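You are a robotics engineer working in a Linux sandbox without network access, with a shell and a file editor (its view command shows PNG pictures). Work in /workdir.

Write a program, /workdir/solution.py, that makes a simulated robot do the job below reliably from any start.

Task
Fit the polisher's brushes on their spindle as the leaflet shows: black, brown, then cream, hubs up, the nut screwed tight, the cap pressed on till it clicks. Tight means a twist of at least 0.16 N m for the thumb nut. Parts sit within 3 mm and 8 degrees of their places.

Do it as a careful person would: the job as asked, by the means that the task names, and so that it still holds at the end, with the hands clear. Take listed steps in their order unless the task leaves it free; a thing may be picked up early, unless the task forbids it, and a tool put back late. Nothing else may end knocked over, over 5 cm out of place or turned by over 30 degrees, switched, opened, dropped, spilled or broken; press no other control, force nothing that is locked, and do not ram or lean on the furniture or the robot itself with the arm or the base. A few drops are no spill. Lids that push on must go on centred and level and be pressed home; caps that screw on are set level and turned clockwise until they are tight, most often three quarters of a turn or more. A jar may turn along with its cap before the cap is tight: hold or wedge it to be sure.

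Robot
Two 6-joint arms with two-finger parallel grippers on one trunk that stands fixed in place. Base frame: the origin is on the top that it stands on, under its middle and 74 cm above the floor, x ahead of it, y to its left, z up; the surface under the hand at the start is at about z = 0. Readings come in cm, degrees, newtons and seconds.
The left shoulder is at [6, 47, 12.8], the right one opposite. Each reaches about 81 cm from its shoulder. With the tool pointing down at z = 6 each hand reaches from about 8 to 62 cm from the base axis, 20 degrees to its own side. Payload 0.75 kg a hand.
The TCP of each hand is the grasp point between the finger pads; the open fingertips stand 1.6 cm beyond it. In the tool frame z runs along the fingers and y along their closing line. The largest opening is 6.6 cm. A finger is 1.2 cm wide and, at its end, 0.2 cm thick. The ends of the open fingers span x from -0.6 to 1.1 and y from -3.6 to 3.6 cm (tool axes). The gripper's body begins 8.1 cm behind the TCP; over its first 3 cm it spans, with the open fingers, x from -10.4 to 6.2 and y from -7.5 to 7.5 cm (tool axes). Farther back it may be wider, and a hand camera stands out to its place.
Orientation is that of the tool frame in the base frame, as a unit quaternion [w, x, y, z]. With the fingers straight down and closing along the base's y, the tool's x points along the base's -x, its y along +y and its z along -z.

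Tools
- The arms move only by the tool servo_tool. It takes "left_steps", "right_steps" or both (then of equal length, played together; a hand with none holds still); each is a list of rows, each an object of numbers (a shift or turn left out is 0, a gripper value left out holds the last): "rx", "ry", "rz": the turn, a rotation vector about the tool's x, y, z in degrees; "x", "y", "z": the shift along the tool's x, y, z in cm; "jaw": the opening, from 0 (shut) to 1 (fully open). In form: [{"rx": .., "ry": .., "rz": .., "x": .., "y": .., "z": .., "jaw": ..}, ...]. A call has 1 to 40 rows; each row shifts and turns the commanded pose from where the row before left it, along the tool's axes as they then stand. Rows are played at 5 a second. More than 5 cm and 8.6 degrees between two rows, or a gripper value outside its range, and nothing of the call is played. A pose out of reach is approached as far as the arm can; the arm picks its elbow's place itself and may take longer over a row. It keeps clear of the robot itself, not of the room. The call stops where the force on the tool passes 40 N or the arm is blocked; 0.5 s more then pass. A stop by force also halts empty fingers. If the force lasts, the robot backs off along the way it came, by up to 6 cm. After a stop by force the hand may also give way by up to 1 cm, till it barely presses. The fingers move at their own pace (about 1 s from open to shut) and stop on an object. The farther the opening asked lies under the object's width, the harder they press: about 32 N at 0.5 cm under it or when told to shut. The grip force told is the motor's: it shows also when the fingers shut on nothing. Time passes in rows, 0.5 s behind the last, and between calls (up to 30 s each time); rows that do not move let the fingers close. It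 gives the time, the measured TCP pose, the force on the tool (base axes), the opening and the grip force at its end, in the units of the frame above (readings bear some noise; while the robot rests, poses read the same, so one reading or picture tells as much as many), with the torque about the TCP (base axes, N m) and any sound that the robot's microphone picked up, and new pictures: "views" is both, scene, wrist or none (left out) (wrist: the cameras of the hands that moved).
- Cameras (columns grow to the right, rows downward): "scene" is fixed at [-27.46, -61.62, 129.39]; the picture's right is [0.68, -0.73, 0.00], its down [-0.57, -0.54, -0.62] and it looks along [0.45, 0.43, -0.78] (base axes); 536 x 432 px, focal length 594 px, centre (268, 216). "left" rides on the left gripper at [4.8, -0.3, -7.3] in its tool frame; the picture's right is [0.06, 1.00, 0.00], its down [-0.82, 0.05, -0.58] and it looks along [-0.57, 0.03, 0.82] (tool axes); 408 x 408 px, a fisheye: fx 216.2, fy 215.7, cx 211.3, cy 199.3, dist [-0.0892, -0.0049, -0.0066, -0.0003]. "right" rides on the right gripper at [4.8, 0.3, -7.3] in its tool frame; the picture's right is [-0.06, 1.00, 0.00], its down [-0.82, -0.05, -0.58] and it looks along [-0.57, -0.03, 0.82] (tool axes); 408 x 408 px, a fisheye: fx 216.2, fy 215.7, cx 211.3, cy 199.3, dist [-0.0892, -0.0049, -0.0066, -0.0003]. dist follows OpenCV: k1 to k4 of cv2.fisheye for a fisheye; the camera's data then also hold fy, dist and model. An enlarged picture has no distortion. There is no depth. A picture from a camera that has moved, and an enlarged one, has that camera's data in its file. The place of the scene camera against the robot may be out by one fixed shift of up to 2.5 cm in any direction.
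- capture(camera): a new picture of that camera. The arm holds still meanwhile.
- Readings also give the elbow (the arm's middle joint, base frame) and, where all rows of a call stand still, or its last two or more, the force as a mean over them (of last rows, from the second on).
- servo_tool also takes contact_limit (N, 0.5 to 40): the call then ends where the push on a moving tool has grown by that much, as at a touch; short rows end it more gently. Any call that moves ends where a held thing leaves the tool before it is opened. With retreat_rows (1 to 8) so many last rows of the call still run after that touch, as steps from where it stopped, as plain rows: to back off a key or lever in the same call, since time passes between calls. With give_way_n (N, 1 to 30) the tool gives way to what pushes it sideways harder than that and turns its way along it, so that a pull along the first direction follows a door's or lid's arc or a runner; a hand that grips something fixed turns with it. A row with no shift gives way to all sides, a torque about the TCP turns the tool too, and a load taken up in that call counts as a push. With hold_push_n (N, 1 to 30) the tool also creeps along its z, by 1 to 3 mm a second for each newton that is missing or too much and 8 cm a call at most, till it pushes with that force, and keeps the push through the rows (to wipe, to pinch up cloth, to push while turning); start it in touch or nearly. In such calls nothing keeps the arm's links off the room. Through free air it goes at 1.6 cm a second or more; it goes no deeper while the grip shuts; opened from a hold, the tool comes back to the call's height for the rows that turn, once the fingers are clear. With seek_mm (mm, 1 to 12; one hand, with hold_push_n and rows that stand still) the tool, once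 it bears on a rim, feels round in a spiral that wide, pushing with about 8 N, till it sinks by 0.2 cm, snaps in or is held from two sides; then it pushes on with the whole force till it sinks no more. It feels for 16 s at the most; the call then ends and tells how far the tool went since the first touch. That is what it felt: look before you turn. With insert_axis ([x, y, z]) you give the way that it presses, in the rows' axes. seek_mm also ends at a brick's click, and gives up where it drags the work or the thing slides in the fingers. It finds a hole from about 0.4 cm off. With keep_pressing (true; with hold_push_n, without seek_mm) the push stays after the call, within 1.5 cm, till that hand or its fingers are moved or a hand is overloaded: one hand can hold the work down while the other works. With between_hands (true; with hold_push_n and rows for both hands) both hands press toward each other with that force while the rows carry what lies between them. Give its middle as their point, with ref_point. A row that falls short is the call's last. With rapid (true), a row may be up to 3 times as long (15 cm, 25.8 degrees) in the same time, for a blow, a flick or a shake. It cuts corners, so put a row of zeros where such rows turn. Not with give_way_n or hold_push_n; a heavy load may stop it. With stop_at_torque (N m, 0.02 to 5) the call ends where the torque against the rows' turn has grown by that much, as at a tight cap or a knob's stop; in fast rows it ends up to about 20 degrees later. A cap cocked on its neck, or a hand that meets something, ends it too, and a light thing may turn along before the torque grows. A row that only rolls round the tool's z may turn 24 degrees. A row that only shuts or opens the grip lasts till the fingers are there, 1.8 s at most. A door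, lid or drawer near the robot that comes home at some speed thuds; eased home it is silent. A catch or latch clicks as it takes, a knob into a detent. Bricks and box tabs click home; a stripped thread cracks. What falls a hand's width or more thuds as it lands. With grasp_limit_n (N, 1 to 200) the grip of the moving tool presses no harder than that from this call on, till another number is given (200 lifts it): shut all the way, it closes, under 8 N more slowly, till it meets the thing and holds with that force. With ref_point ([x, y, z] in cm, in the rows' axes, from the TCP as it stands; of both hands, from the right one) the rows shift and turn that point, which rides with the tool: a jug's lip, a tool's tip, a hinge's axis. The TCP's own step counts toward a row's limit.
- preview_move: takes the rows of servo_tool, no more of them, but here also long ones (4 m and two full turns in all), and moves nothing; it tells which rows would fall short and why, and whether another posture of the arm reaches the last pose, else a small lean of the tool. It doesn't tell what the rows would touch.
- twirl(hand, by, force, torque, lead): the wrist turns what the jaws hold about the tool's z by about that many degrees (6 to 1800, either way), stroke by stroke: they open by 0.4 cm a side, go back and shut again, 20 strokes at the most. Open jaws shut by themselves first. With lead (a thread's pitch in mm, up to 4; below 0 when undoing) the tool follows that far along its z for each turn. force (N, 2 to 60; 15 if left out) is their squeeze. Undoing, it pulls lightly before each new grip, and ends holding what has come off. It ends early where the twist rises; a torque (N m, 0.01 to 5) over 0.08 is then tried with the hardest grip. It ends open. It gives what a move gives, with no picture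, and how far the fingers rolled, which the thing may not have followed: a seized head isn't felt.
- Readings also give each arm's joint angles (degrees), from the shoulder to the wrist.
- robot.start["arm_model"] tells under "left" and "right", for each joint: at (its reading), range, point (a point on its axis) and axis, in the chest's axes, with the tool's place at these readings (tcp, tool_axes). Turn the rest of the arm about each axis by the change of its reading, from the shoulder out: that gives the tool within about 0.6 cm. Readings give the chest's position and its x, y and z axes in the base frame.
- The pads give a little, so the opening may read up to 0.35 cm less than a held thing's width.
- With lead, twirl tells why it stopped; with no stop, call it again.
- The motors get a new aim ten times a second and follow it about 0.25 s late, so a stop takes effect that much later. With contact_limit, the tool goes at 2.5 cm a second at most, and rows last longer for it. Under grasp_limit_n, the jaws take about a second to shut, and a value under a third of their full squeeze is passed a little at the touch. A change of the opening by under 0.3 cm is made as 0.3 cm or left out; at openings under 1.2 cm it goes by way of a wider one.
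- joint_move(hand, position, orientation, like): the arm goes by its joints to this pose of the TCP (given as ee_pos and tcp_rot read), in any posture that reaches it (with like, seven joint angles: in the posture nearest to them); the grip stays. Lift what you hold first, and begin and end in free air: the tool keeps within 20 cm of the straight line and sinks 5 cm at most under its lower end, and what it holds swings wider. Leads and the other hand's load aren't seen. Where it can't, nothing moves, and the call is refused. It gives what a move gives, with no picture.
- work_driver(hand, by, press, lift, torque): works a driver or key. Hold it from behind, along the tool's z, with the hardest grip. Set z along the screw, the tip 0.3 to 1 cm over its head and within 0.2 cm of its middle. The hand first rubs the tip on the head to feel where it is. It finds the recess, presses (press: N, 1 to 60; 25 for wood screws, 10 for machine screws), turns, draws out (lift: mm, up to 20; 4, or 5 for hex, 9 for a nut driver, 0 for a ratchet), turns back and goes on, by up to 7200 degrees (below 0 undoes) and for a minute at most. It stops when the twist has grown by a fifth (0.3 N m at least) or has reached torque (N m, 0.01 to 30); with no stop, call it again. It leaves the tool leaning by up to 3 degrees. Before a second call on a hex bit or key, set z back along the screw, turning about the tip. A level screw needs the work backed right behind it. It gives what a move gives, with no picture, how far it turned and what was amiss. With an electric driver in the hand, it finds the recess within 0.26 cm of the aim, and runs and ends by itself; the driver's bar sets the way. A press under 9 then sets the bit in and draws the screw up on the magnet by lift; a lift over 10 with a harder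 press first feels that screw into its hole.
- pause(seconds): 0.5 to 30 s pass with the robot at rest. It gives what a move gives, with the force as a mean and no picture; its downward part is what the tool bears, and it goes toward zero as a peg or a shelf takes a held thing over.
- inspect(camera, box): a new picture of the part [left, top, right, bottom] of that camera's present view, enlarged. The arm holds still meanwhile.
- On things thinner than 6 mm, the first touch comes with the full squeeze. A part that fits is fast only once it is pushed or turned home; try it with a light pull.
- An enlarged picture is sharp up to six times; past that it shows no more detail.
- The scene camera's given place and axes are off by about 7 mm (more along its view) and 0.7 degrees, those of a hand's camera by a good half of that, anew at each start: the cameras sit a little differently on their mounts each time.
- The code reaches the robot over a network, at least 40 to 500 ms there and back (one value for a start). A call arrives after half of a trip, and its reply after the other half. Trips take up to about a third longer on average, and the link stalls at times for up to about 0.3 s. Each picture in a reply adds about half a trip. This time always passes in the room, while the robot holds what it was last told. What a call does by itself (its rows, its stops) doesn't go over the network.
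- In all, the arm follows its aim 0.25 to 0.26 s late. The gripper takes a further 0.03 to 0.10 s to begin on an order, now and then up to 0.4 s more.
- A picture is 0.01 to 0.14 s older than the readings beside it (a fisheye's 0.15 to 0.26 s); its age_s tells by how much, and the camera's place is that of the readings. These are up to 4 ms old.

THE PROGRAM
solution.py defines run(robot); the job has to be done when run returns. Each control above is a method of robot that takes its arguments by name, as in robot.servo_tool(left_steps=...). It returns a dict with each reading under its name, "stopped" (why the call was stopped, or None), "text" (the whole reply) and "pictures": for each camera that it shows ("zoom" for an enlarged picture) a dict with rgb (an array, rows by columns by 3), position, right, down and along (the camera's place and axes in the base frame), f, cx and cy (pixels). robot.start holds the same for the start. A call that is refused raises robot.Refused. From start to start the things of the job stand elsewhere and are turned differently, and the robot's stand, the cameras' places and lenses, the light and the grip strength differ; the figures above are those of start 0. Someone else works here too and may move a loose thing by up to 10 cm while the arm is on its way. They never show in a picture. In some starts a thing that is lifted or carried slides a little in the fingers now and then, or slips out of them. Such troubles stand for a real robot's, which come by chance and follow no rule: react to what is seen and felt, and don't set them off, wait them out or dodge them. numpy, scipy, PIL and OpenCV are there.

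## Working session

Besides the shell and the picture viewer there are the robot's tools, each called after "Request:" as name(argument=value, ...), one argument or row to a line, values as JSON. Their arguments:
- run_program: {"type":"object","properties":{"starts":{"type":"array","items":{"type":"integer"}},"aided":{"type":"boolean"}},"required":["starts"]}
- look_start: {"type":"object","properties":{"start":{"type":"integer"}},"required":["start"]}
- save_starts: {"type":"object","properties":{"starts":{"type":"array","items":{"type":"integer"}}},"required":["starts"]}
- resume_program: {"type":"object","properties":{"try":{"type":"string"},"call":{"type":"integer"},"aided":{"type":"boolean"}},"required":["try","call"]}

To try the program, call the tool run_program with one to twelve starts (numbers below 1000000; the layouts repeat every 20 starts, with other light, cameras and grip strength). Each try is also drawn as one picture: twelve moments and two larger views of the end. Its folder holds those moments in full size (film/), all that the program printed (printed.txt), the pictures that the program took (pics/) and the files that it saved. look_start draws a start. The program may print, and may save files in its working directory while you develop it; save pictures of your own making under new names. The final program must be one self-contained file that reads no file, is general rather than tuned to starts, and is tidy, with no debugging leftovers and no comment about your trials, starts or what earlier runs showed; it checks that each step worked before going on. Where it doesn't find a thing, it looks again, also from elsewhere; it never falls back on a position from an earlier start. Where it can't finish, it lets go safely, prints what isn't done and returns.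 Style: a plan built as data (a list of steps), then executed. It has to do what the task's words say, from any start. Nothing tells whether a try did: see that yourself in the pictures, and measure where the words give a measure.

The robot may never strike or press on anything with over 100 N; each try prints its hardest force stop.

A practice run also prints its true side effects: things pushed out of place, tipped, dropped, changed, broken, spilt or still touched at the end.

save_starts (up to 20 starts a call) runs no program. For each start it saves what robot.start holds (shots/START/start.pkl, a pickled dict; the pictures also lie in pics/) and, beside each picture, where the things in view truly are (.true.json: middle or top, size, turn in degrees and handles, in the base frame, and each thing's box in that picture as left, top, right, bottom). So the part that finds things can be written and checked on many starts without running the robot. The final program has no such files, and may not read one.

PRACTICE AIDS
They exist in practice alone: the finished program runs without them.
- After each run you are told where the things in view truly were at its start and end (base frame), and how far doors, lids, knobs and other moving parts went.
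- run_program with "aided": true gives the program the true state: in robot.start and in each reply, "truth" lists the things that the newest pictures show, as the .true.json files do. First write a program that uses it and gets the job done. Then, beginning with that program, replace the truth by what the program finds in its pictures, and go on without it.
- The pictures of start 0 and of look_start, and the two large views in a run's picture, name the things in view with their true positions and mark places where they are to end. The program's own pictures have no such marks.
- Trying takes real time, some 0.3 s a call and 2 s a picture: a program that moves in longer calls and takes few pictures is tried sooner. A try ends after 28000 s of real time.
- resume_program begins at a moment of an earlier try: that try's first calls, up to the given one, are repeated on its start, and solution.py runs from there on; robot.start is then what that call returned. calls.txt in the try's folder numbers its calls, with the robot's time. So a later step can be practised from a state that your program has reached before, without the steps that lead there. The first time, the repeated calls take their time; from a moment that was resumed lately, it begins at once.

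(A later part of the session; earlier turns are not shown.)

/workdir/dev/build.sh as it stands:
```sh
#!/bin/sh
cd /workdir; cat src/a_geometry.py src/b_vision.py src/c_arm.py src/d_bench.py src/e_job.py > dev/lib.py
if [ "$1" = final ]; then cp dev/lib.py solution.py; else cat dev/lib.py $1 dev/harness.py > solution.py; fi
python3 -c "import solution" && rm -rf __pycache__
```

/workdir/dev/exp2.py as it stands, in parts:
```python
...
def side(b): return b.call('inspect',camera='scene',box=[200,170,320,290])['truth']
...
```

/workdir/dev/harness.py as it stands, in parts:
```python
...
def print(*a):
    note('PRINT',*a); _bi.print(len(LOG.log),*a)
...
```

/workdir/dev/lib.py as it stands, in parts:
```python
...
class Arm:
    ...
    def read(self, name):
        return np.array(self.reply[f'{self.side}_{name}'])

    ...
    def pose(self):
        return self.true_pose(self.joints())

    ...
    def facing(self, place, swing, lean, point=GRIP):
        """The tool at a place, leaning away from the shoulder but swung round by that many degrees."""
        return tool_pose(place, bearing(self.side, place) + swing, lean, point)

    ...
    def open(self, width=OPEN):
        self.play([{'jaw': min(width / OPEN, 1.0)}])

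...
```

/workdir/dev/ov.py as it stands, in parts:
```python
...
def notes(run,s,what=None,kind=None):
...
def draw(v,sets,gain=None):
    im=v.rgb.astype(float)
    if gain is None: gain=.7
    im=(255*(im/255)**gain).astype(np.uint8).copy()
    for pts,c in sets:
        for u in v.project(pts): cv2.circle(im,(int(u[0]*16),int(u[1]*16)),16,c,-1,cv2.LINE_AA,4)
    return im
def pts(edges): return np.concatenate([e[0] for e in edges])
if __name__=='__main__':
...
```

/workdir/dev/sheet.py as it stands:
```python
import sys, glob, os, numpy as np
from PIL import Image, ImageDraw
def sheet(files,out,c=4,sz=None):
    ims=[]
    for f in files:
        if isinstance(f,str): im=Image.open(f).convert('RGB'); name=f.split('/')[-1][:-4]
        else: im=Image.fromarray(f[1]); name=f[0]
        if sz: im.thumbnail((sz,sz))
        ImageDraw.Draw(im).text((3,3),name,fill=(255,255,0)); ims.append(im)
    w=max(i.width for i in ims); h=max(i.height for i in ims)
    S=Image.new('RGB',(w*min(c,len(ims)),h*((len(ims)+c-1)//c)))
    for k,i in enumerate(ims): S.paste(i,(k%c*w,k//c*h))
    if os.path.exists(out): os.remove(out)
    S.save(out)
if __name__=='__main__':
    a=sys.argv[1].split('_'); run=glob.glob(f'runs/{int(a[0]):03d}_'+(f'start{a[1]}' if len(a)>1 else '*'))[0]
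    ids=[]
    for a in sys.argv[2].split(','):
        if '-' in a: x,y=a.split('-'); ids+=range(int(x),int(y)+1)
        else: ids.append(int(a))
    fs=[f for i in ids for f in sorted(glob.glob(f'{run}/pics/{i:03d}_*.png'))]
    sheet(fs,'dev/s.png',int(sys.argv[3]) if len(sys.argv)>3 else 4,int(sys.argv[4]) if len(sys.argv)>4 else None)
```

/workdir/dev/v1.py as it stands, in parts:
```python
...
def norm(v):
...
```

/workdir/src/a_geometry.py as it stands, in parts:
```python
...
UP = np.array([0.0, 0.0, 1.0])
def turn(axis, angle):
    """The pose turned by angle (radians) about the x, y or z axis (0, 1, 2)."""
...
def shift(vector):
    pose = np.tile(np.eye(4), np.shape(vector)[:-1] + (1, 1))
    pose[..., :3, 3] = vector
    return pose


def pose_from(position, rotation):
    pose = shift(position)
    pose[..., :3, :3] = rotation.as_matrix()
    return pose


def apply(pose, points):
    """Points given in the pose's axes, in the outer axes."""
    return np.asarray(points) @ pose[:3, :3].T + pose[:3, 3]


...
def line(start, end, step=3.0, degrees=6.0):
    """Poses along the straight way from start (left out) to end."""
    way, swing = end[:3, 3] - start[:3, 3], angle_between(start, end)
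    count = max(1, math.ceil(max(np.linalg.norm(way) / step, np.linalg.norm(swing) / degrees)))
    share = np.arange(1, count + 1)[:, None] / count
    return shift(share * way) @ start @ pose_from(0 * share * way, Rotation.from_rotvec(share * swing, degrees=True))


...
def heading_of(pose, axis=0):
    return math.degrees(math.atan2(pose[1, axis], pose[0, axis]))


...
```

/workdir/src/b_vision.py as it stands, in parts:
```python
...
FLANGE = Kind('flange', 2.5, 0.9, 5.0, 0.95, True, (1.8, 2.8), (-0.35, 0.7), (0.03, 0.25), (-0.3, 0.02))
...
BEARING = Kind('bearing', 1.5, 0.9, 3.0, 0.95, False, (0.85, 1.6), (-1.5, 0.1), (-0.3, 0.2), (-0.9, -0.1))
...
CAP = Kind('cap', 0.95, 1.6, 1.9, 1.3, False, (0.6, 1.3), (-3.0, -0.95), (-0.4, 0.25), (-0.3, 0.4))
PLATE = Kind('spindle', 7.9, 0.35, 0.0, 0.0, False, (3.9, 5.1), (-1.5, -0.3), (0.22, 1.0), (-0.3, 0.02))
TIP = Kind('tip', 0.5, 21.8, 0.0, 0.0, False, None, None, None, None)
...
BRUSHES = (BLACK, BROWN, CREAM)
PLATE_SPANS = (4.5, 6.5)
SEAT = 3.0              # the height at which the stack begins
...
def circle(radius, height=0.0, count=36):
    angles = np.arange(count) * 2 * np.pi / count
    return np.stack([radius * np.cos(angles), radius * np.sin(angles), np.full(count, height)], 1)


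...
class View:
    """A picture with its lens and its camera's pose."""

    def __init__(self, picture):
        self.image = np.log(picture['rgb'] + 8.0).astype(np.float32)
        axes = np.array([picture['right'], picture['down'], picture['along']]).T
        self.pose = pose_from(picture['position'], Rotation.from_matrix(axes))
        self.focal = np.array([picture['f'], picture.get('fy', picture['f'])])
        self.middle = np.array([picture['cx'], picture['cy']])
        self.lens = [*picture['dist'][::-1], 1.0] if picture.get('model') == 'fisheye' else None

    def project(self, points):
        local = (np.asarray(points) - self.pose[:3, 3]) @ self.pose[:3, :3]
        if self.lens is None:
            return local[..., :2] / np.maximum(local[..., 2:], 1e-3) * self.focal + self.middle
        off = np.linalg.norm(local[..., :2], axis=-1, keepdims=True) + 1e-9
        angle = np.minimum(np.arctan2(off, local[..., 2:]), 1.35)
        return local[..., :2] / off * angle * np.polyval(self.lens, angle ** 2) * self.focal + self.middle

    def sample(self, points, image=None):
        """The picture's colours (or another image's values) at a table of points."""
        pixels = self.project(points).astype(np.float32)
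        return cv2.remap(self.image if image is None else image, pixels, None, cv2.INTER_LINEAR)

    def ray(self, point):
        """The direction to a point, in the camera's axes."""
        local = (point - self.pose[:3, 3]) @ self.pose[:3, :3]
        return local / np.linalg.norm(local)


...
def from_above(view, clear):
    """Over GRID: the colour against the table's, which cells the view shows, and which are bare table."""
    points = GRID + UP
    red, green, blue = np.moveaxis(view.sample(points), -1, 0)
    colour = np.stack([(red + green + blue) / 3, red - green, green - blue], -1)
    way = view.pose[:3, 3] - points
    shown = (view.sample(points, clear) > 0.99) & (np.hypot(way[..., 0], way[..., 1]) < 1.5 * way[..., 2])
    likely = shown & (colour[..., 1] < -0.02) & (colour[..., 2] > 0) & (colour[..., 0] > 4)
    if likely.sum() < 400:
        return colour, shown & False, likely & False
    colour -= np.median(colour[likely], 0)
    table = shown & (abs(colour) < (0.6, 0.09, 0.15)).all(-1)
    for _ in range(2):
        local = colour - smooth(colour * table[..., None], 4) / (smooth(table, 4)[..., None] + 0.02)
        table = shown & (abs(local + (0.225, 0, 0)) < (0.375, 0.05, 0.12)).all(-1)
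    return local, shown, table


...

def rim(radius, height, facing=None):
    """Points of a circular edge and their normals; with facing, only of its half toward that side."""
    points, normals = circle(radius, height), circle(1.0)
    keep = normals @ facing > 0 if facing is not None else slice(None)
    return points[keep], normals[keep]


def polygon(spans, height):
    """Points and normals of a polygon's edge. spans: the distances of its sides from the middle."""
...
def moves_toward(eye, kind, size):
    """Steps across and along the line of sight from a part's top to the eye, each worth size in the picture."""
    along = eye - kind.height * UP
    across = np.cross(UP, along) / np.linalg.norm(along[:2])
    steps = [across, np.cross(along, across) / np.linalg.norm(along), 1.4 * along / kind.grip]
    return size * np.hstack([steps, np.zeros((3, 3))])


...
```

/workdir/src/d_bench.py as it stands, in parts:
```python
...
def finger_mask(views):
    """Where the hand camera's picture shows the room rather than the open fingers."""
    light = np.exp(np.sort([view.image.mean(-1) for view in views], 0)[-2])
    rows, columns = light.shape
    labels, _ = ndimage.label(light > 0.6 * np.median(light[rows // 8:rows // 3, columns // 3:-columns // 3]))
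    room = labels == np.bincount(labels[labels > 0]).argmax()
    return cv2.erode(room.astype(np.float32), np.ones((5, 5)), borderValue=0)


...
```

View /workdir/dev/s.png

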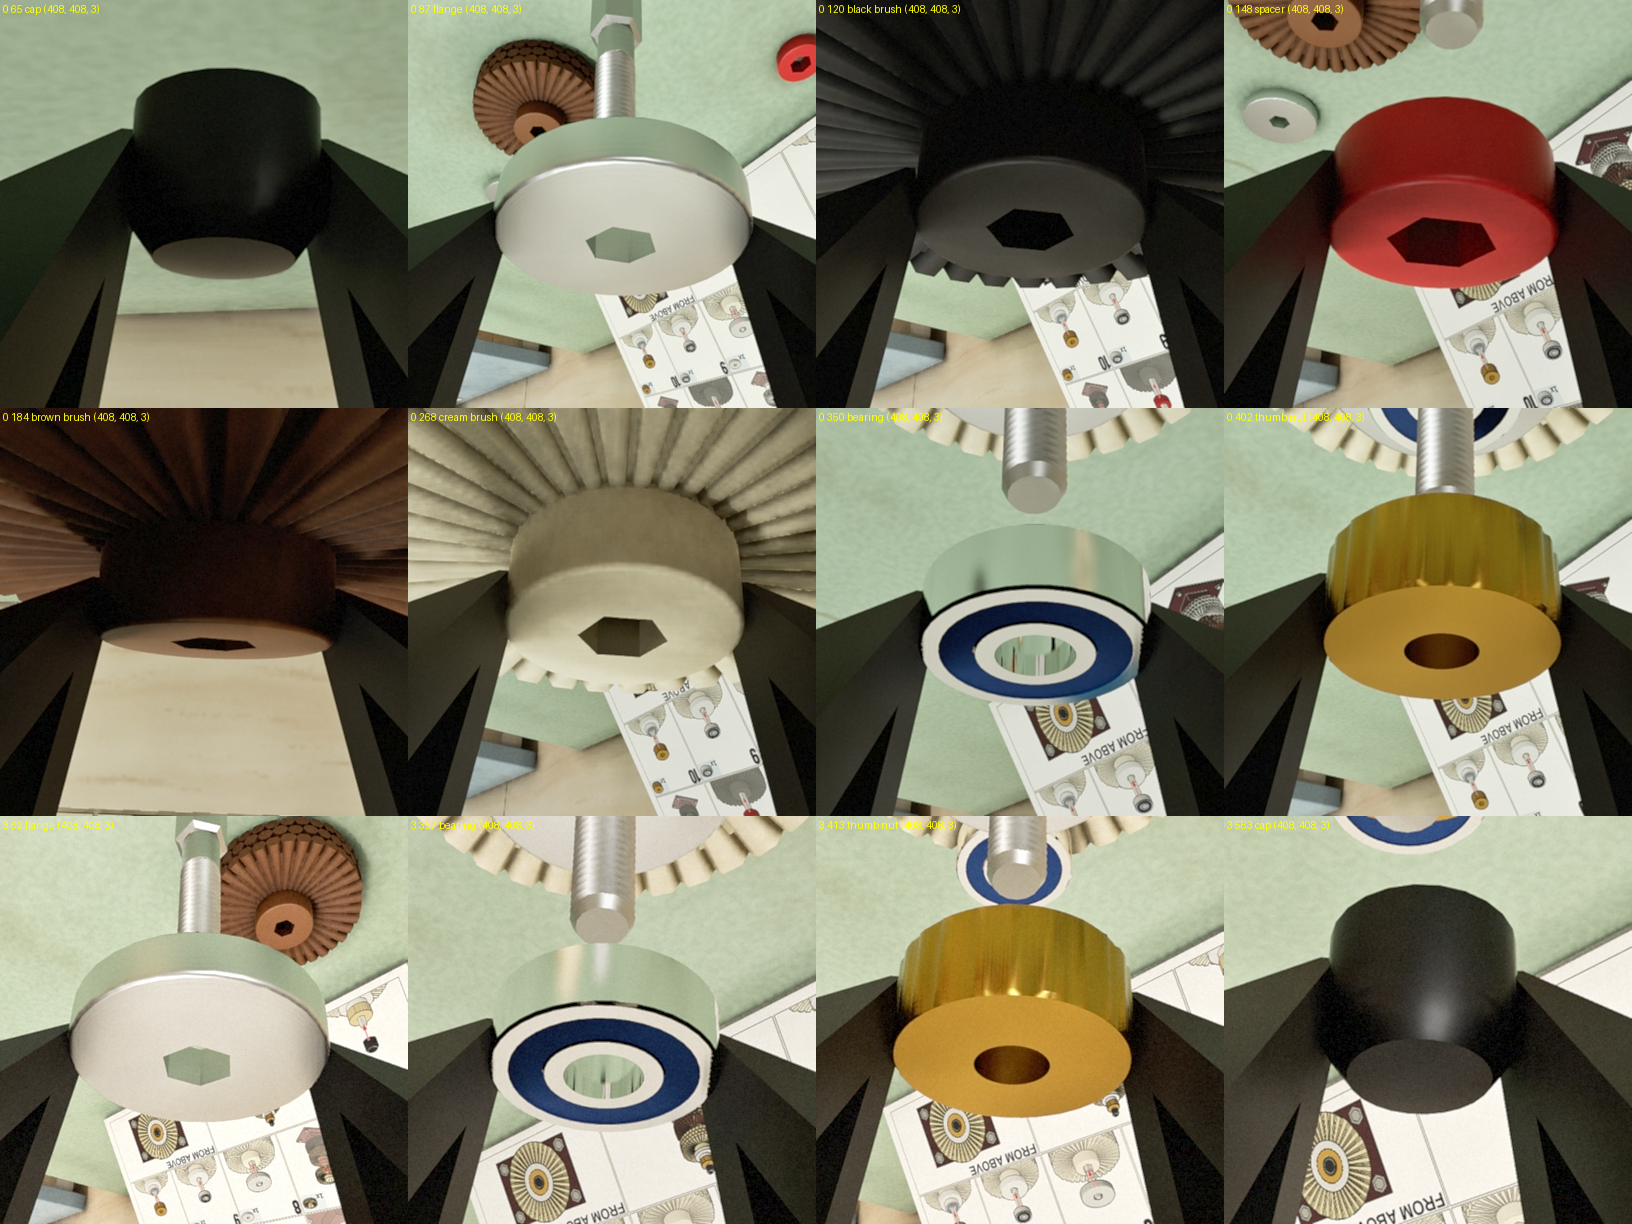

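```bash
cd /workdir && cat > dev/m2.py <<'E'
exec(open('dev/ov.py').read().split("if __name__=='__main__':\n    ims")[0])
from scipy.optimize import minimize
def opp(im):
    r,g,b=np.moveaxis(im,-1,0); return np.stack([(r+g+b)/3,r-g,g-b],-1).astype(np.float32)
def score(v,edges,P,eps):
    p,n=(np.concatenate(x) for x in zip(*edges))
    a=v.project(apply(P,p)); b=v.project(apply(P,p+.01*n))
    t=v.project(apply(P,p+.01*np.cross(UP,n)))-a
    m=np.stack([t[:,1],-t[:,0]],1); m/=np.linalg.norm(m,axis=1,keepdims=True)
    s=[np.stack([ndimage.map_coordinates(v.o[...,c],(a+e*m).T[::-1],order=1,mode='nearest') for c in range(3)],-1) for e in (eps,-eps)]
    return np.sqrt(np.linalg.norm(s[0]-s[1],axis=1)).mean()
def rim2(r,h,f=None,lim=0.0):
    p,n=circle(r,h,90),circle(1,0,90)
    k=n@f/np.linalg.norm(f[:2])>lim if f is not None else slice(None)
    return p[k],n[k]
M={
'flange':(lambda q,f:[rim2(q[0],.9,-f,.1),rim2(2.5,q[1],f,.15),rim2(q[2],.9,f,.1),polygon([q[3]]*6,.9)],[2.46,0.02,2.44,.62]),
'spacer':(lambda q,f:[rim2(q[0],1.2,-f,.1),rim2(1.5,q[1],f,.15),rim2(q[2],1.2,f,.1),polygon([q[3]]*6,1.2)],[1.46,0.02,1.46,.62]),
'bearing':(lambda q,f:[rim2(q[0],.9),rim2(1.5,q[1],f,.15),rim2(q[2],.9),rim2(q[3],.9),rim2(q[4],.9)],[1.44,0.04,1.2,.76,.51]),
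'thumb nut':(lambda q,f:[rim2(q[0],1.4),rim2(1.7,q[1],f,.15),rim2(q[2],1.4)],[1.66,0.0,.53]),
'cap':(lambda q,f:[rim2(q[0],q[1]),rim2(.95,0,f,.15)],[.68,1.6]),
'cream brush':(lambda q,f:[rim2(q[0],3.6,-f,.1),rim2(1.9,q[1],f,.15),rim2(q[2],3.6,f,.1),polygon([q[3]]*6,3.6)],[1.86,2.2,1.86,.62]),
'black brush':(lambda q,f:[rim2(q[0],3.6,-f,.1),rim2(1.9,q[1],f,.15),rim2(q[2],3.6,f,.1),polygon([q[3]]*6,3.6)],[1.86,2.2,1.86,.62]),
'brown brush':(lambda q,f:[rim2(q[0],3.6,-f,.1),rim2(1.9,q[1],f,.15),rim2(q[2],3.6,f,.1),polygon([q[3]]*6,3.6)],[1.86,2.2,1.86,.62]),
}
ims=[]
for s in (0,3):
  for n in notes(22,s,['held']):
    if n['call'] in (333,366,184): continue
    v=n['view']; v.o=opp(cv2.GaussianBlur(v.image,(0,0),.8)); mk,q0=M[n['kind']]; k=n['k']
    P0=shift(n['res'][:3,3])@turn(2,math.radians(heading_of(n['res'])))
    f=apply(inv(P0),v.pose[:3,3])
    # coarse
    best=None
    mv=moves_toward(f,k,1)[:,:3]
    E=mk(q0,f)
    for a in np.arange(-.2,.21,.05):
        for b in np.arange(-.3,.31,.04):
            P=P0@shift(a*mv[0]+b*mv[1]); sc=score(v,E,P,4)
            if best is None or sc>best[0]: best=(sc,P)
    P0=best[1]; x=np.zeros(4+len(q0))
    def mkP(x): return P0@shift(x[:3]@mv)@turn(2,x[3])
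    for eps,free in ((4,4),(2.5,4),(2.5,99),(1.5,99)):
        m=np.arange(len(x))<free
        def c(y): z=x.copy(); z[m]=y; return -score(v,mk(q0+z[4:],f),mkP(z),eps)
        r=minimize(c,x[m],method='Nelder-Mead',options=dict(initial_simplex=x[m]+np.vstack([np.zeros(m.sum()),.02*np.eye(m.sum())]),xatol=1e-3,fatol=1e-4,maxfev=900)); x[m]=r.x
    P=mkP(x); np.set_printoptions(precision=3)
    print(s,n['call'],n['kind'],q0+x[4:],round(-r.fun,2),'in tool',apply(inv(n['tool'])@P,k.level*UP),'was',apply(inv(n['tool'])@n['res'],k.level*UP),flush=True)
    ims.append((f"{s} {n['call']}",draw(v,[(apply(P,pts(mk(q0+x[4:],f)))[::2],(255,0,255))])))
sheet(ims,'dev/s.png',6,320)
E
time python3 dev/m2.py
```

```text
0 65 cap [0.717 1.59 ] 1.05 in tool [0.106 0.151 0.76 ] was [0.148 0.136 0.631]
0 87 flange [2.457 0.065 2.433 0.626] 0.68 in tool [0.355 0.059 0.708] was [0.247 0.076 0.873]
0 120 black brush [1.858 2.262 1.858 0.622] 0.65 in tool [0.184 0.073 1.216] was [0.163 0.076 1.242]
0 148 spacer [1.459 0.015 1.472 0.643] 1.02 in tool [-0.017  0.09   0.842] was [-0.032  0.1    0.862]
0 207 brown brush [1.827 2.272 1.856 0.615] 0.72 in tool [0.184 0.093 0.744] was [0.133 0.099 0.828]
0 238 spacer [1.443 0.021 1.475 0.636] 1.0 in tool [0.09  0.091 0.856] was [0.07  0.086 0.876]
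0 268 cream brush [1.828 2.28  1.886 0.608] 0.67 in tool [0.214 0.095 0.97 ] was [0.181 0.097 1.019]
0 300 flange [2.458 0.06  2.439 0.641] 0.61 in tool [0.025 0.053 0.85 ] was [-0.067  0.067  1.049]
0 323 flange [2.425 0.091 2.427 0.614] 0.66 in tool [0.216 0.092 0.753] was [0.1   0.108 0.943]
0 350 bearing [1.456 0.042 1.223 0.779 0.518] 1.02 in tool [0.323 0.126 0.69 ] was [0.229 0.14  0.853]
0 402 thumb nut [1.636 0.067 0.52 ] 1.06 in tool [0.28  0.072 0.721] was [0.179 0.085 0.891]
0 571 cap [0.698 1.568] 1.04 in tool [0.007 0.083 0.652] was [-0.022  0.083  0.71 ]
3 62 flange [2.463 0.036 2.439 0.632] 0.61 in tool [ 0.193 -0.025  0.759] was [ 0.106 -0.024  0.928]
3 95 black brush [1.872 2.223 1.849 0.632] 0.66 in tool [-0.059 -0.061  1.194] was [-0.048 -0.064  1.177]
3 121 spacer [1.408 0.045 1.431 0.629] 0.96 in tool [ 0.159 -0.072  0.606] was [ 0.077 -0.049  0.81 ]
3 153 brown brush [1.868 2.235 1.846 0.628] 0.71 in tool [-0.107 -0.043  1.096] was [-0.112 -0.044  1.113]
3 206 spacer [1.462 0.006 1.471 0.644] 0.99 in tool [ 0.16  -0.059  0.671] was [ 0.135 -0.053  0.759]
3 241 cream brush [1.849 2.278 1.903 0.619] 0.6 in tool [-0.062 -0.049  0.825] was [-0.085 -0.05   0.85 ]
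3 302 flange [2.412 0.092 2.411 0.621] 0.57 in tool [ 0.235 -0.053  0.695] was [ 0.109 -0.038  0.928]
3 357 bearing [1.451 0.066 1.216 0.773 0.517] 1.02 in tool [ 0.276 -0.047  0.601] was [0.539 0.018 0.419]
3 413 thumb nut [ 1.713 -0.056  0.547] 1.11 in tool [-0.183 -0.057  1.029] was [-0.108 -0.061  0.894]
3 583 cap [0.707 1.57 ] 1.1 in tool [ 0.014 -0.06   0.706] was [-0.027 -0.059  0.828]
real	0m6.852s
user	0m6.849s
sys	0m0.170s
```

View /workdir/dev/s.png

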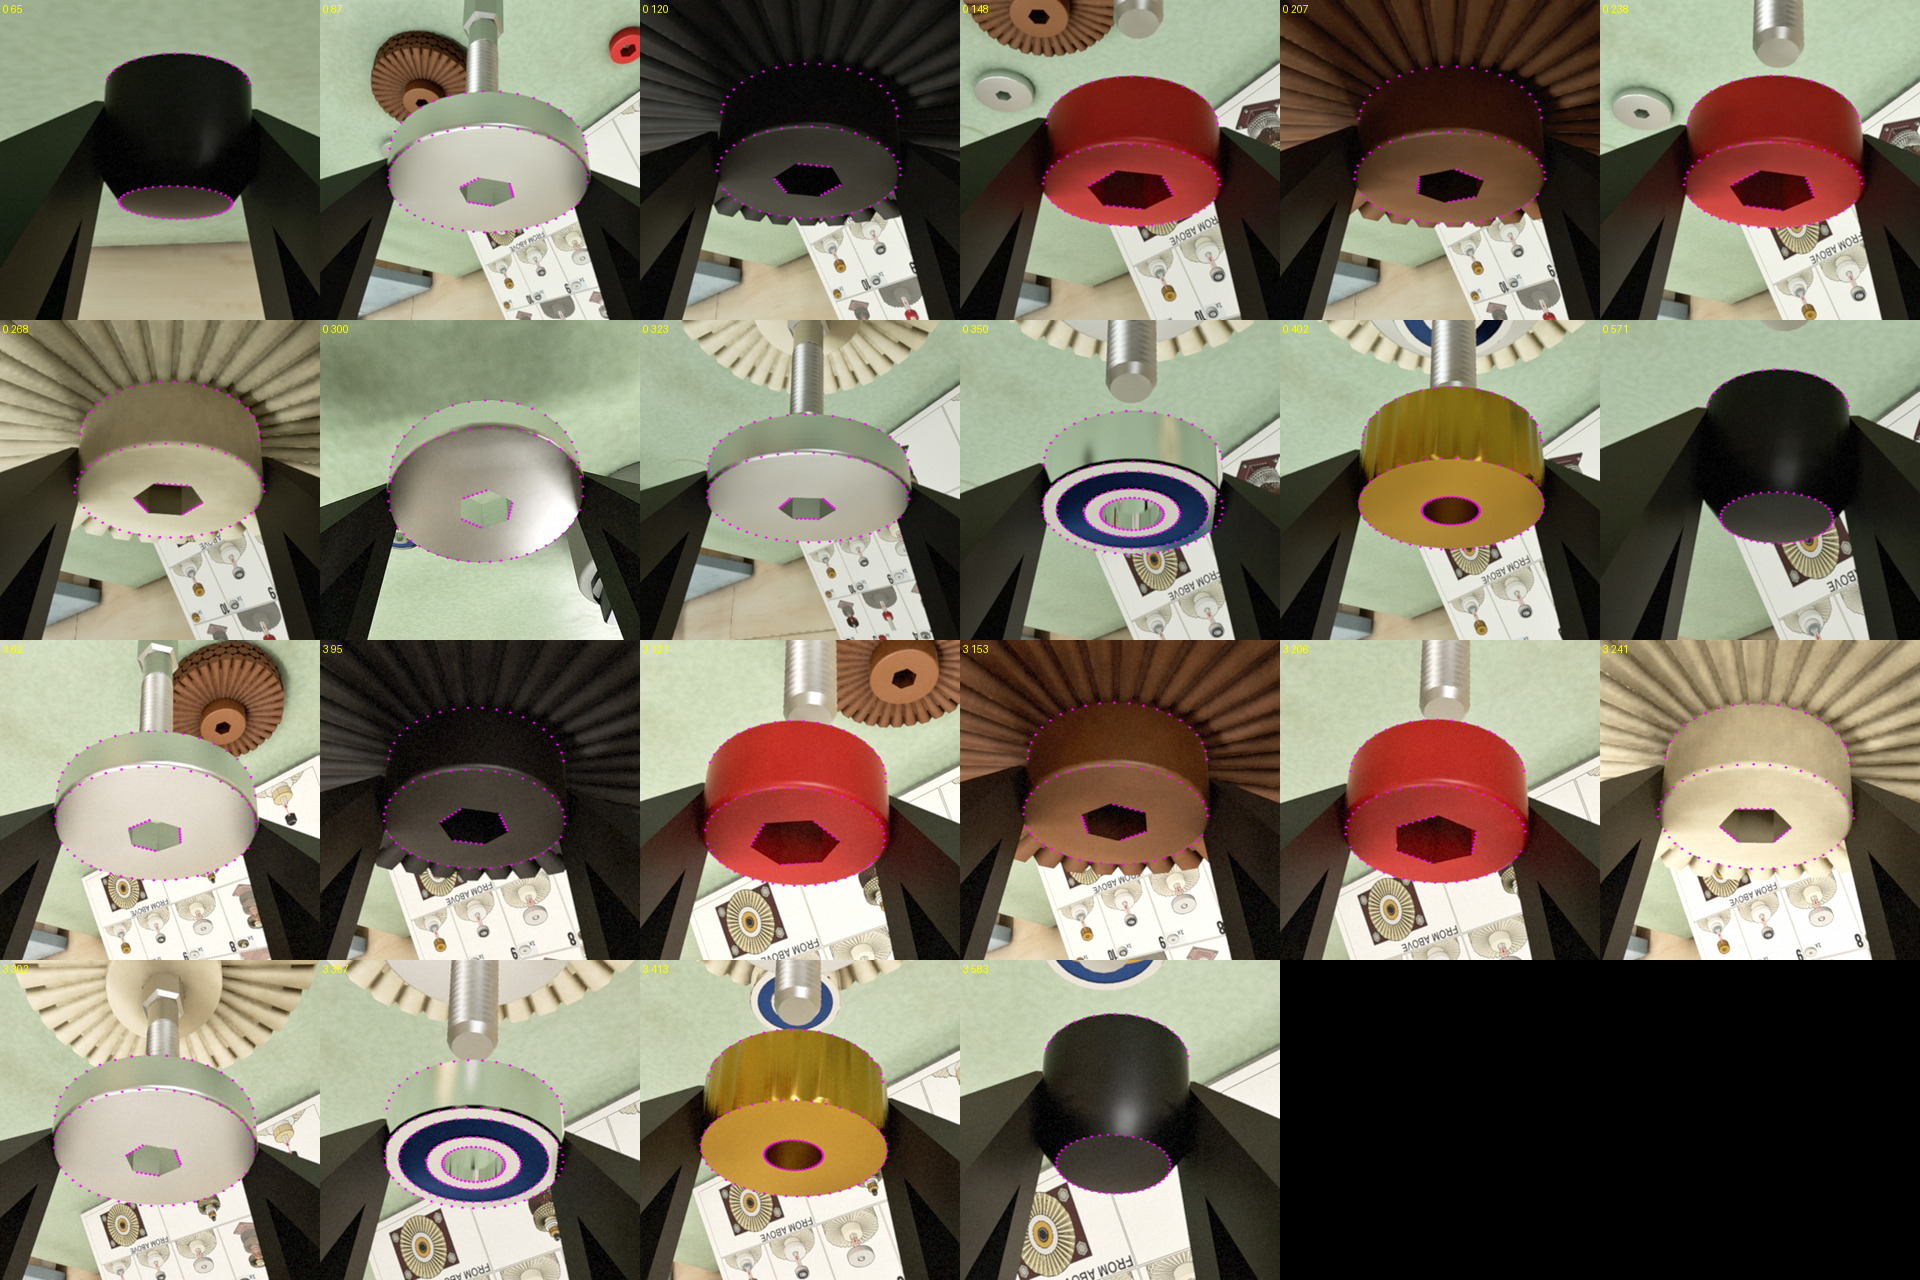

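```bash
cd /workdir && mkdir -p bak && cp -r src bak/src1 && python3 - <<'E'
s=open('src/b_vision.py').read()
head=s[:s.index('def rim(radius')]
head=head.replace("""        self.image = np.log(picture['rgb'] + 8.0).astype(np.float32)
""","""        red, green, blue = np.moveaxis(np.log(picture['rgb'] + 8.0).astype(np.float32), -1, 0)
        self.image = np.stack([(red + green + blue) / 3, red - green, green - blue], -1)
""").replace('''    """A picture with its lens and its camera's pose."""''','''    """A picture, as its light, redness and yellowness, with its lens and its camera's pose."""''')
head=head.replace("""    red, green, blue = np.moveaxis(view.sample(points), -1, 0)
    colour = np.stack([(red + green + blue) / 3, red - green, green - blue], -1)
""","""    colour = view.sample(points)
""")
tail='''# ---------------------------------------------------------------- fitting outlines to pictures
# An outline is a stack of short pieces of edge, each given by its two ends, with the part's foot at the origin.

def pieces(points):
    return np.stack([points[:-1], points[1:]], 1)


def rim(radius, height, facing=None):
    """A circular edge; with facing, only its half toward that side."""
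    points = circle(radius, height, 288)
    edge = np.stack([points[::8], points[1::8]], 1)
    return edge if facing is None else edge[edge[:, 0, :2] @ facing[:2] > 0.15 * radius * np.linalg.norm(facing[:2])]


def polygon(spans, height):
    """A polygon's edge. spans: the distances of its sides from the middle."""
    normals = circle(1.0, count=len(spans))
    along = np.cross(UP, normals) * (np.roll(spans, 1) * math.tan(math.pi / len(spans)))[:, None]
    middles = normals * np.array(spans)[:, None] + height * UP
    return np.concatenate([pieces(np.linspace(middle - way, middle + way, 7)) for middle, way in zip(middles, 0.95 * along)])


def flanks(radius, bottom, top, facing):
    """The two sides of an upright cylinder."""
    across = radius * np.cross(UP, facing) / np.linalg.norm(facing[:2])
    return np.concatenate([pieces(side * across + np.linspace(bottom, top, 9)[:, None] * UP) for side in (1, -1)])


def outline(kind, facing, bore=None, hub_only=False):
    """The edges of a part that show from the side facing."""
    top = kind.height
    if bore is None:
        bore = rim(0.66 if kind.hexagon else 0.525, top)
    if kind is PLATE:
        edges = [polygon(PLATE_SPANS * 2, top), rim(1.25, SEAT)]
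    elif kind is TIP:
        edges = [rim(0.4, top), rim(0.5, top - 0.2, facing), flanks(0.5, 19.3, 21.4, facing), rim(0.5, 19.0, facing)]
    elif kind is CAP:
        edges = [rim(0.705, top), rim(0.95, 0.0, facing), flanks(0.95, 0.0, 0.9, facing)]
    elif kind in BRUSHES:
        edges = [rim(1.85, top), bore, rim(1.9, 2.25, facing)] + [rim(5.1, 2.2, -facing), rim(5.1, 0.2, facing)] * (not hub_only)
    else:
        edges = [rim(kind.radius - 0.045, top), bore, rim(kind.radius, 0.045, facing)]
        edges += [rim(1.22, top), rim(0.775, top)] * (kind is BEARING)
    return np.concatenate(edges)


def contrasts(view, edges, poses, blur):
    """For each pose and piece of edge: how much the picture changes across it and along it, within blur (cm)."""
    reach = max(blur * view.focal[0] / np.linalg.norm(poses[0, :3, 3] + edges.mean((0, 1)) @ poses[0, :3, :3].T - view.pose[:3, 3]), 1.0)
    image = cv2.GaussianBlur(view.image, (0, 0), 0.45 * reach)
    ends = view.project(edges.reshape(-1, 3) @ poses[:, :3, :3].transpose(0, 2, 1) + poses[:, None, :3, 3]).astype(np.float32)
    middles, along = (ends[:, 1::2] + ends[:, ::2]) / 2, ends[:, 1::2] - ends[:, ::2]
    along *= reach / (np.hypot(along[..., :1], along[..., 1:]) + 1e-6)
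    changes = [cv2.remap(image, middles + way, None, cv2.INTER_LINEAR, borderMode=cv2.BORDER_REPLICATE)
               - cv2.remap(image, middles - way, None, cv2.INTER_LINEAR, borderMode=cv2.BORDER_REPLICATE)
               for way in (along[..., ::-1] * np.float32([1, -1]), along)]
    return [np.sqrt(np.einsum('pec,pec->pe', change, change)) for change in changes]


def best_poses(view, edges, poses, blur, count=1):
    scores = []
    for first in range(0, len(poses), 2000):
        across, along = contrasts(view, edges, poses[first:first + 2000], blur)
        scores.extend((np.sqrt(across) - 0.5 * np.sqrt(along)).mean(1))
    return poses[np.argsort(scores)[::-1][:count]]


def spread(pose, moves, counts):
    """The poses up to so many steps away. A move is a shift and a turn (degrees) in the pose's axes."""
    steps = np.array(list(itertools.product(*(range(-count, count + 1) for count in counts)))) @ np.array(moves, float)
    return pose @ pose_from(steps[:, :3], Rotation.from_rotvec(steps[:, 3:], degrees=True))


def fit(view, edges, pose, moves, blur, counts=None, tries=1):
    """Moves the pose till the edges lie on those in the picture. Gives that pose, and how well they do (0 to 1).

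    moves: steps that are worth about blur (cm) in the picture. counts: how many of each to try at first.
    """
    pixel = np.linalg.norm(apply(pose, edges.mean((0, 1))) - view.pose[:3, 3]) / view.focal[0]
    near, results = [2 if len(moves) < 4 else 1] * len(moves), []
    for pose in best_poses(view, edges, spread(pose, moves, counts or near), blur, tries):
        share = 0.7
        while share * blur > 0.1 * pixel:
            pose = best_poses(view, edges, spread(pose, share * np.array(moves), near), share * blur)[0]
            share *= 0.7
        across, along = contrasts(view, edges, pose[None], 2 * pixel)
        results.append((pose, np.mean((across - along) / (across + along + 0.03))))
    return max(results, key=lambda result: result[1])


def fit_standing(view, kind, place):
    """The pose of a part that stands on the table near place."""
    eye = view.pose[:3, 3]
    place = (eye + (place + UP - eye) * (eye[2] - min(kind.height, 2.4) / 2) / (eye[2] - 1)) * (1, 1, 0)
    blur = 0.15 + 0.06 * kind.radius
    moves = blur * np.eye(6)[:2]
    if kind is PLATE:
        return fit(view, outline(kind, None), shift(place), [*moves, 5 * np.eye(6)[5]], blur, (2, 2, 18), 3)[0]
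    return fit(view, outline(kind, eye - place), shift(place), moves, blur)[0]


def moves_toward(eye, kind, size):
    """Steps across and along the line of sight from a part's top to the eye, each worth size in the picture."""
    along = eye - kind.height * UP
    across = np.cross(UP, along) / np.linalg.norm(along[:2])
    steps = [across, np.cross(along, across) / np.linalg.norm(along), 1.4 * along / kind.grip]
    return size * np.hstack([steps, np.zeros((3, 3))])


def fit_close(view, kind, place):
    """The pose of a part on the table from a close view, its height included, and how well it fits."""
    eye = view.pose[:3, 3] - place
    edges = outline(kind, eye, hub_only=True)
    pose = fit(view, edges, shift(place), 0.08 * np.eye(6)[:2], 0.08, (12, 12), 3)[0]
    return fit(view, edges, pose, moves_toward(eye, kind, 0.02), 0.04)


def fit_tip(view, place, reach):
    """Where the spindle's tip shows, at most reach from above place, and how well it fits."""
    count = round(reach / 0.06)
    pose, quality = fit(view, outline(TIP, view.pose[:3, 3] - place), shift(place), 0.06 * np.eye(6)[:2], 0.06, (count, count), 3)
    return apply(pose, TIP.height * UP), quality


def fit_held(view, kind, pose, closing):
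    """The pose of a part in the fingers, from a guess, and how well it fits. It may have swung about their closing line."""
    def moves(size):
        swing = closing @ pose[:3, :3] * size / (kind.grip / 2)
        return [*moves_toward(eye, kind, size), np.r_[np.cross(kind.height * UP, swing), np.degrees(swing)]]

    eye, bore, turns = apply(inv(pose), view.pose[:3, 3]), None, []
    pose = fit(view, outline(kind, eye, hub_only=True), pose, moves(0.08), 0.08, (2, 12, 1, round(3.5 * kind.grip)), 6)[0]
    if kind.hexagon:
        bore, turns = polygon([0.625] * 6, kind.height), [1.5 * np.eye(6)[5]]
        pose = fit(view, bore, pose, [4 * np.eye(6)[5]], 0.04, (8,))[0]
    eye = apply(inv(pose), view.pose[:3, 3])
    return fit(view, outline(kind, eye, bore, hub_only=True), pose, moves(0.02) + turns, 0.03)


def fit_height(view, kind, place, lowest, highest):
    """The height at which a part's foot shows on the upright axis through place, and how well it fits."""
    middle = place + (lowest + highest) / 2 * UP
    eye = view.pose[:3, 3] - middle
    moves = [moves_toward(eye, kind, 0.06)[0], 0.08 * np.eye(6)[2]]
    pose, quality = fit(view, outline(kind, eye, hub_only=True), shift(middle), moves, 0.06, (3, math.ceil((highest - lowest) / 0.16)), 4)
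    return pose[2, 3], quality
'''
open('src/b_vision.py','w').write(head+tail)
s=open('src/d_bench.py').read()
s=s.replace("view.image.mean(-1)","view.image[..., 0]")
open('src/d_bench.py','w').write(s)
s=open('dev/ov.py').read()
s=s.replace("def pts(edges): return np.concatenate([e[0] for e in edges])","def pts(edges): return edges.mean(1)")
open('dev/ov.py','w').write(s)
E
dev/build.sh
cat > dev/m3.py <<'E'
exec(open('dev/ov.py').read().split("if __name__=='__main__':\n    ims")[0])
what=sys.argv[3]; ims=[]
for s in sys.argv[2].split(','):
    N=notes(int(sys.argv[1]),int(s),[what],sys.argv[4].split(',') if len(sys.argv)>4 and sys.argv[4] else None)
    if what=='tip': N=N[:5]
    for n in N:
        v,k=n['view'],n['k']; t=time.time()
        T=[t for t in n['truth'] if k.name.split()[-1] in t['name'] and (k is FLANGE)==('flange' in t['name'])]
        if what=='held':
            P,q=fit_held(v,k,n['guess'],n['closing']); info=(apply(inv(n['tool'])@P,k.level*UP),round(math.degrees(math.acos(P[2,2])),1),round(heading_of(P)%60,1))
        if what=='close': P,q=fit_close(v,k,n['guess']); info=(P[:3,3],)
        if what=='tip': p,q=fit_tip(v,n['guess'],1.2); P=shift(p-k.height*UP); info=(p,)
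        if what=='height': h,q=fit_height(v,k,n['guess'],n['lo'],TIP.height); P=shift(n['guess']+h*UP); info=(round(n['lo']+.6,2),round(h,2))
        if T: T=min(T,key=lambda t:np.linalg.norm(np.array(t['centre'])-apply(P,k.height/2*UP))); T=(np.array(T['centre'])-apply(P,k.height/2*UP),T['tilt'],T['yaw']%60)
        print(s,n['call'],k.name,*info,'q %.2f'%q,T or '','t %.1f'%(time.time()-t),flush=True)
        ims.append((f"{s} {n['call']} {q:.2f}",draw(v,[(apply(P,pts(outline(k,apply(inv(P),v.pose[:3,3]),hub_only=True))),(255,0,255))])))
sheet(ims,'dev/s.png',int(sys.argv[5]) if len(sys.argv)>5 else 7,int(sys.argv[6]) if len(sys.argv)>6 else 270)
E
python3 dev/m3.py 22 0,3 held
```

```text
0 65 cap [0.09 0.15 0.79] 0.7 51.2 q 0.66 (array([-0.43, -0.7 ,  0.12]), 1, 15.0) t 0.2
0 87 flange [0.33 0.07 0.73] 0.3 49.7 q 0.71 (array([-0.76, -0.44,  0.04]), 1, 20.0) t 0.3
0 120 black brush [0.16 0.08 1.25] 0.1 57.5 q 0.62 (array([-0.75, -0.51, -0.  ]), 0, 27.0) t 0.3
0 148 spacer [0.03 0.09 0.76] 0.2 59.1 q 0.80 (array([-0.78, -0.38,  0.06]), 0, 26.0) t 0.2
0 184 brown brush [0.03 0.2  1.15] 0.4 43.8 q 0.68 (array([-0.18, -0.74,  0.07]), 1, 14.0) t 0.3
0 207 brown brush [0.16 0.09 0.77] 1.0 30.8 q 0.68 (array([-0.75, -0.53,  0.02]), 1, 0.0) t 0.3
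0 238 spacer [0.14 0.09 0.77] 0.9 52.5 q 0.79 (array([-0.79, -0.43,  0.06]), 1, 23.0) t 0.2
0 268 cream brush [0.18 0.1  1.03] 0.8 2.8 q 0.62 (array([-0.74, -0.47,  0.03]), 1, 31.0) t 0.3
0 300 flange [0.01 0.06 0.89] 1.0 49.5 q 0.68 (array([-0.51, -0.38,  0.08]), 1, 18.0) t 0.3
0 323 flange [0.19 0.1  0.8 ] 0.8 4.9 q 0.71 (array([-0.74, -0.44,  0.01]), 1, 35.0) t 0.3
0 350 bearing [0.34 0.13 0.66] 0.6 21.3 q 0.79 (array([-0.69, -0.56,  0.  ]), 1, 41.0) t 0.4
0 402 thumb nut [0.27 0.08 0.74] 1.2 11.9 q 0.81 (array([-0.77, -0.51, -0.  ]), 1, 54.0) t 0.2
0 571 cap [-0.04  0.09  0.77] 0.6 10.5 q 0.57 (array([-0.81, -0.39,  0.11]), 1, 24.0) t 0.2
3 62 flange [ 0.18 -0.03  0.79] 0.5 49.4 q 0.68 (array([ 0.13, -0.29, -0.23]), 0, 17.0) t 0.3
3 95 black brush [-0.03 -0.06  1.12] 0.1 59.5 q 0.56 (array([ 0.15, -0.28, -0.29]), 0, 31.0) t 0.3
3 121 spacer [ 0.16 -0.07  0.62] 0.9 22.2 q 0.77 (array([ 0.12, -0.28, -0.23]), 1, 51.0) t 0.2
3 153 brown brush [-0.09 -0.05  1.06] 0.2 48.6 q 0.58 (array([ 0.15, -0.35, -0.22]), 0, 18.0) t 0.3
3 184 spacer [0.37 0.17 0.68] 0.4 34.4 q 0.81 (array([ 0.35,  0.33, -0.18]), 1, 5.0) t 0.2
3 206 spacer [ 0.22 -0.06  0.55] 0.2 40.3 q 0.77 (array([ 0.15, -0.31, -0.19]), 1, 9.0) t 0.2
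3 241 cream brush [-0.08 -0.05  0.84] 0.9 15.3 q 0.67 (array([ 0.13, -0.28, -0.32]), 1, 44.0) t 0.3
3 302 flange [ 0.2  -0.05  0.75] 1.3 55.4 q 0.69 (array([ 0.08, -0.31, -0.28]), 1, 24.0) t 0.3
3 333 bearing [ 0.19 -0.07  0.68] 1.4 38.5 q 0.74 (array([ 0.71, -0.49, -0.07]), 1, 40.0) t 0.4
3 357 bearing [ 0.27 -0.05  0.61] 0.4 28.0 q 0.80 (array([ 0.17, -0.42, -0.29]), 0, 9.0) t 0.4
3 366 bearing [ 0.13 -0.03  0.75] 32.2 30.9 q 0.45 (array([ 0.22, -0.46,  0.09]), 51, 47.0) t 0.4
3 413 thumb nut [-0.03 -0.07  0.76] 0.4 26.7 q 0.79 (array([ 0.11, -0.31, -0.22]), 0, 46.0) t 0.2
3 583 cap [-0.01 -0.06  0.8 ] 0.7 18.9 q 0.65 (array([-0.  , -0.22, -0.08]), 0, 19.0) t 0.2
```

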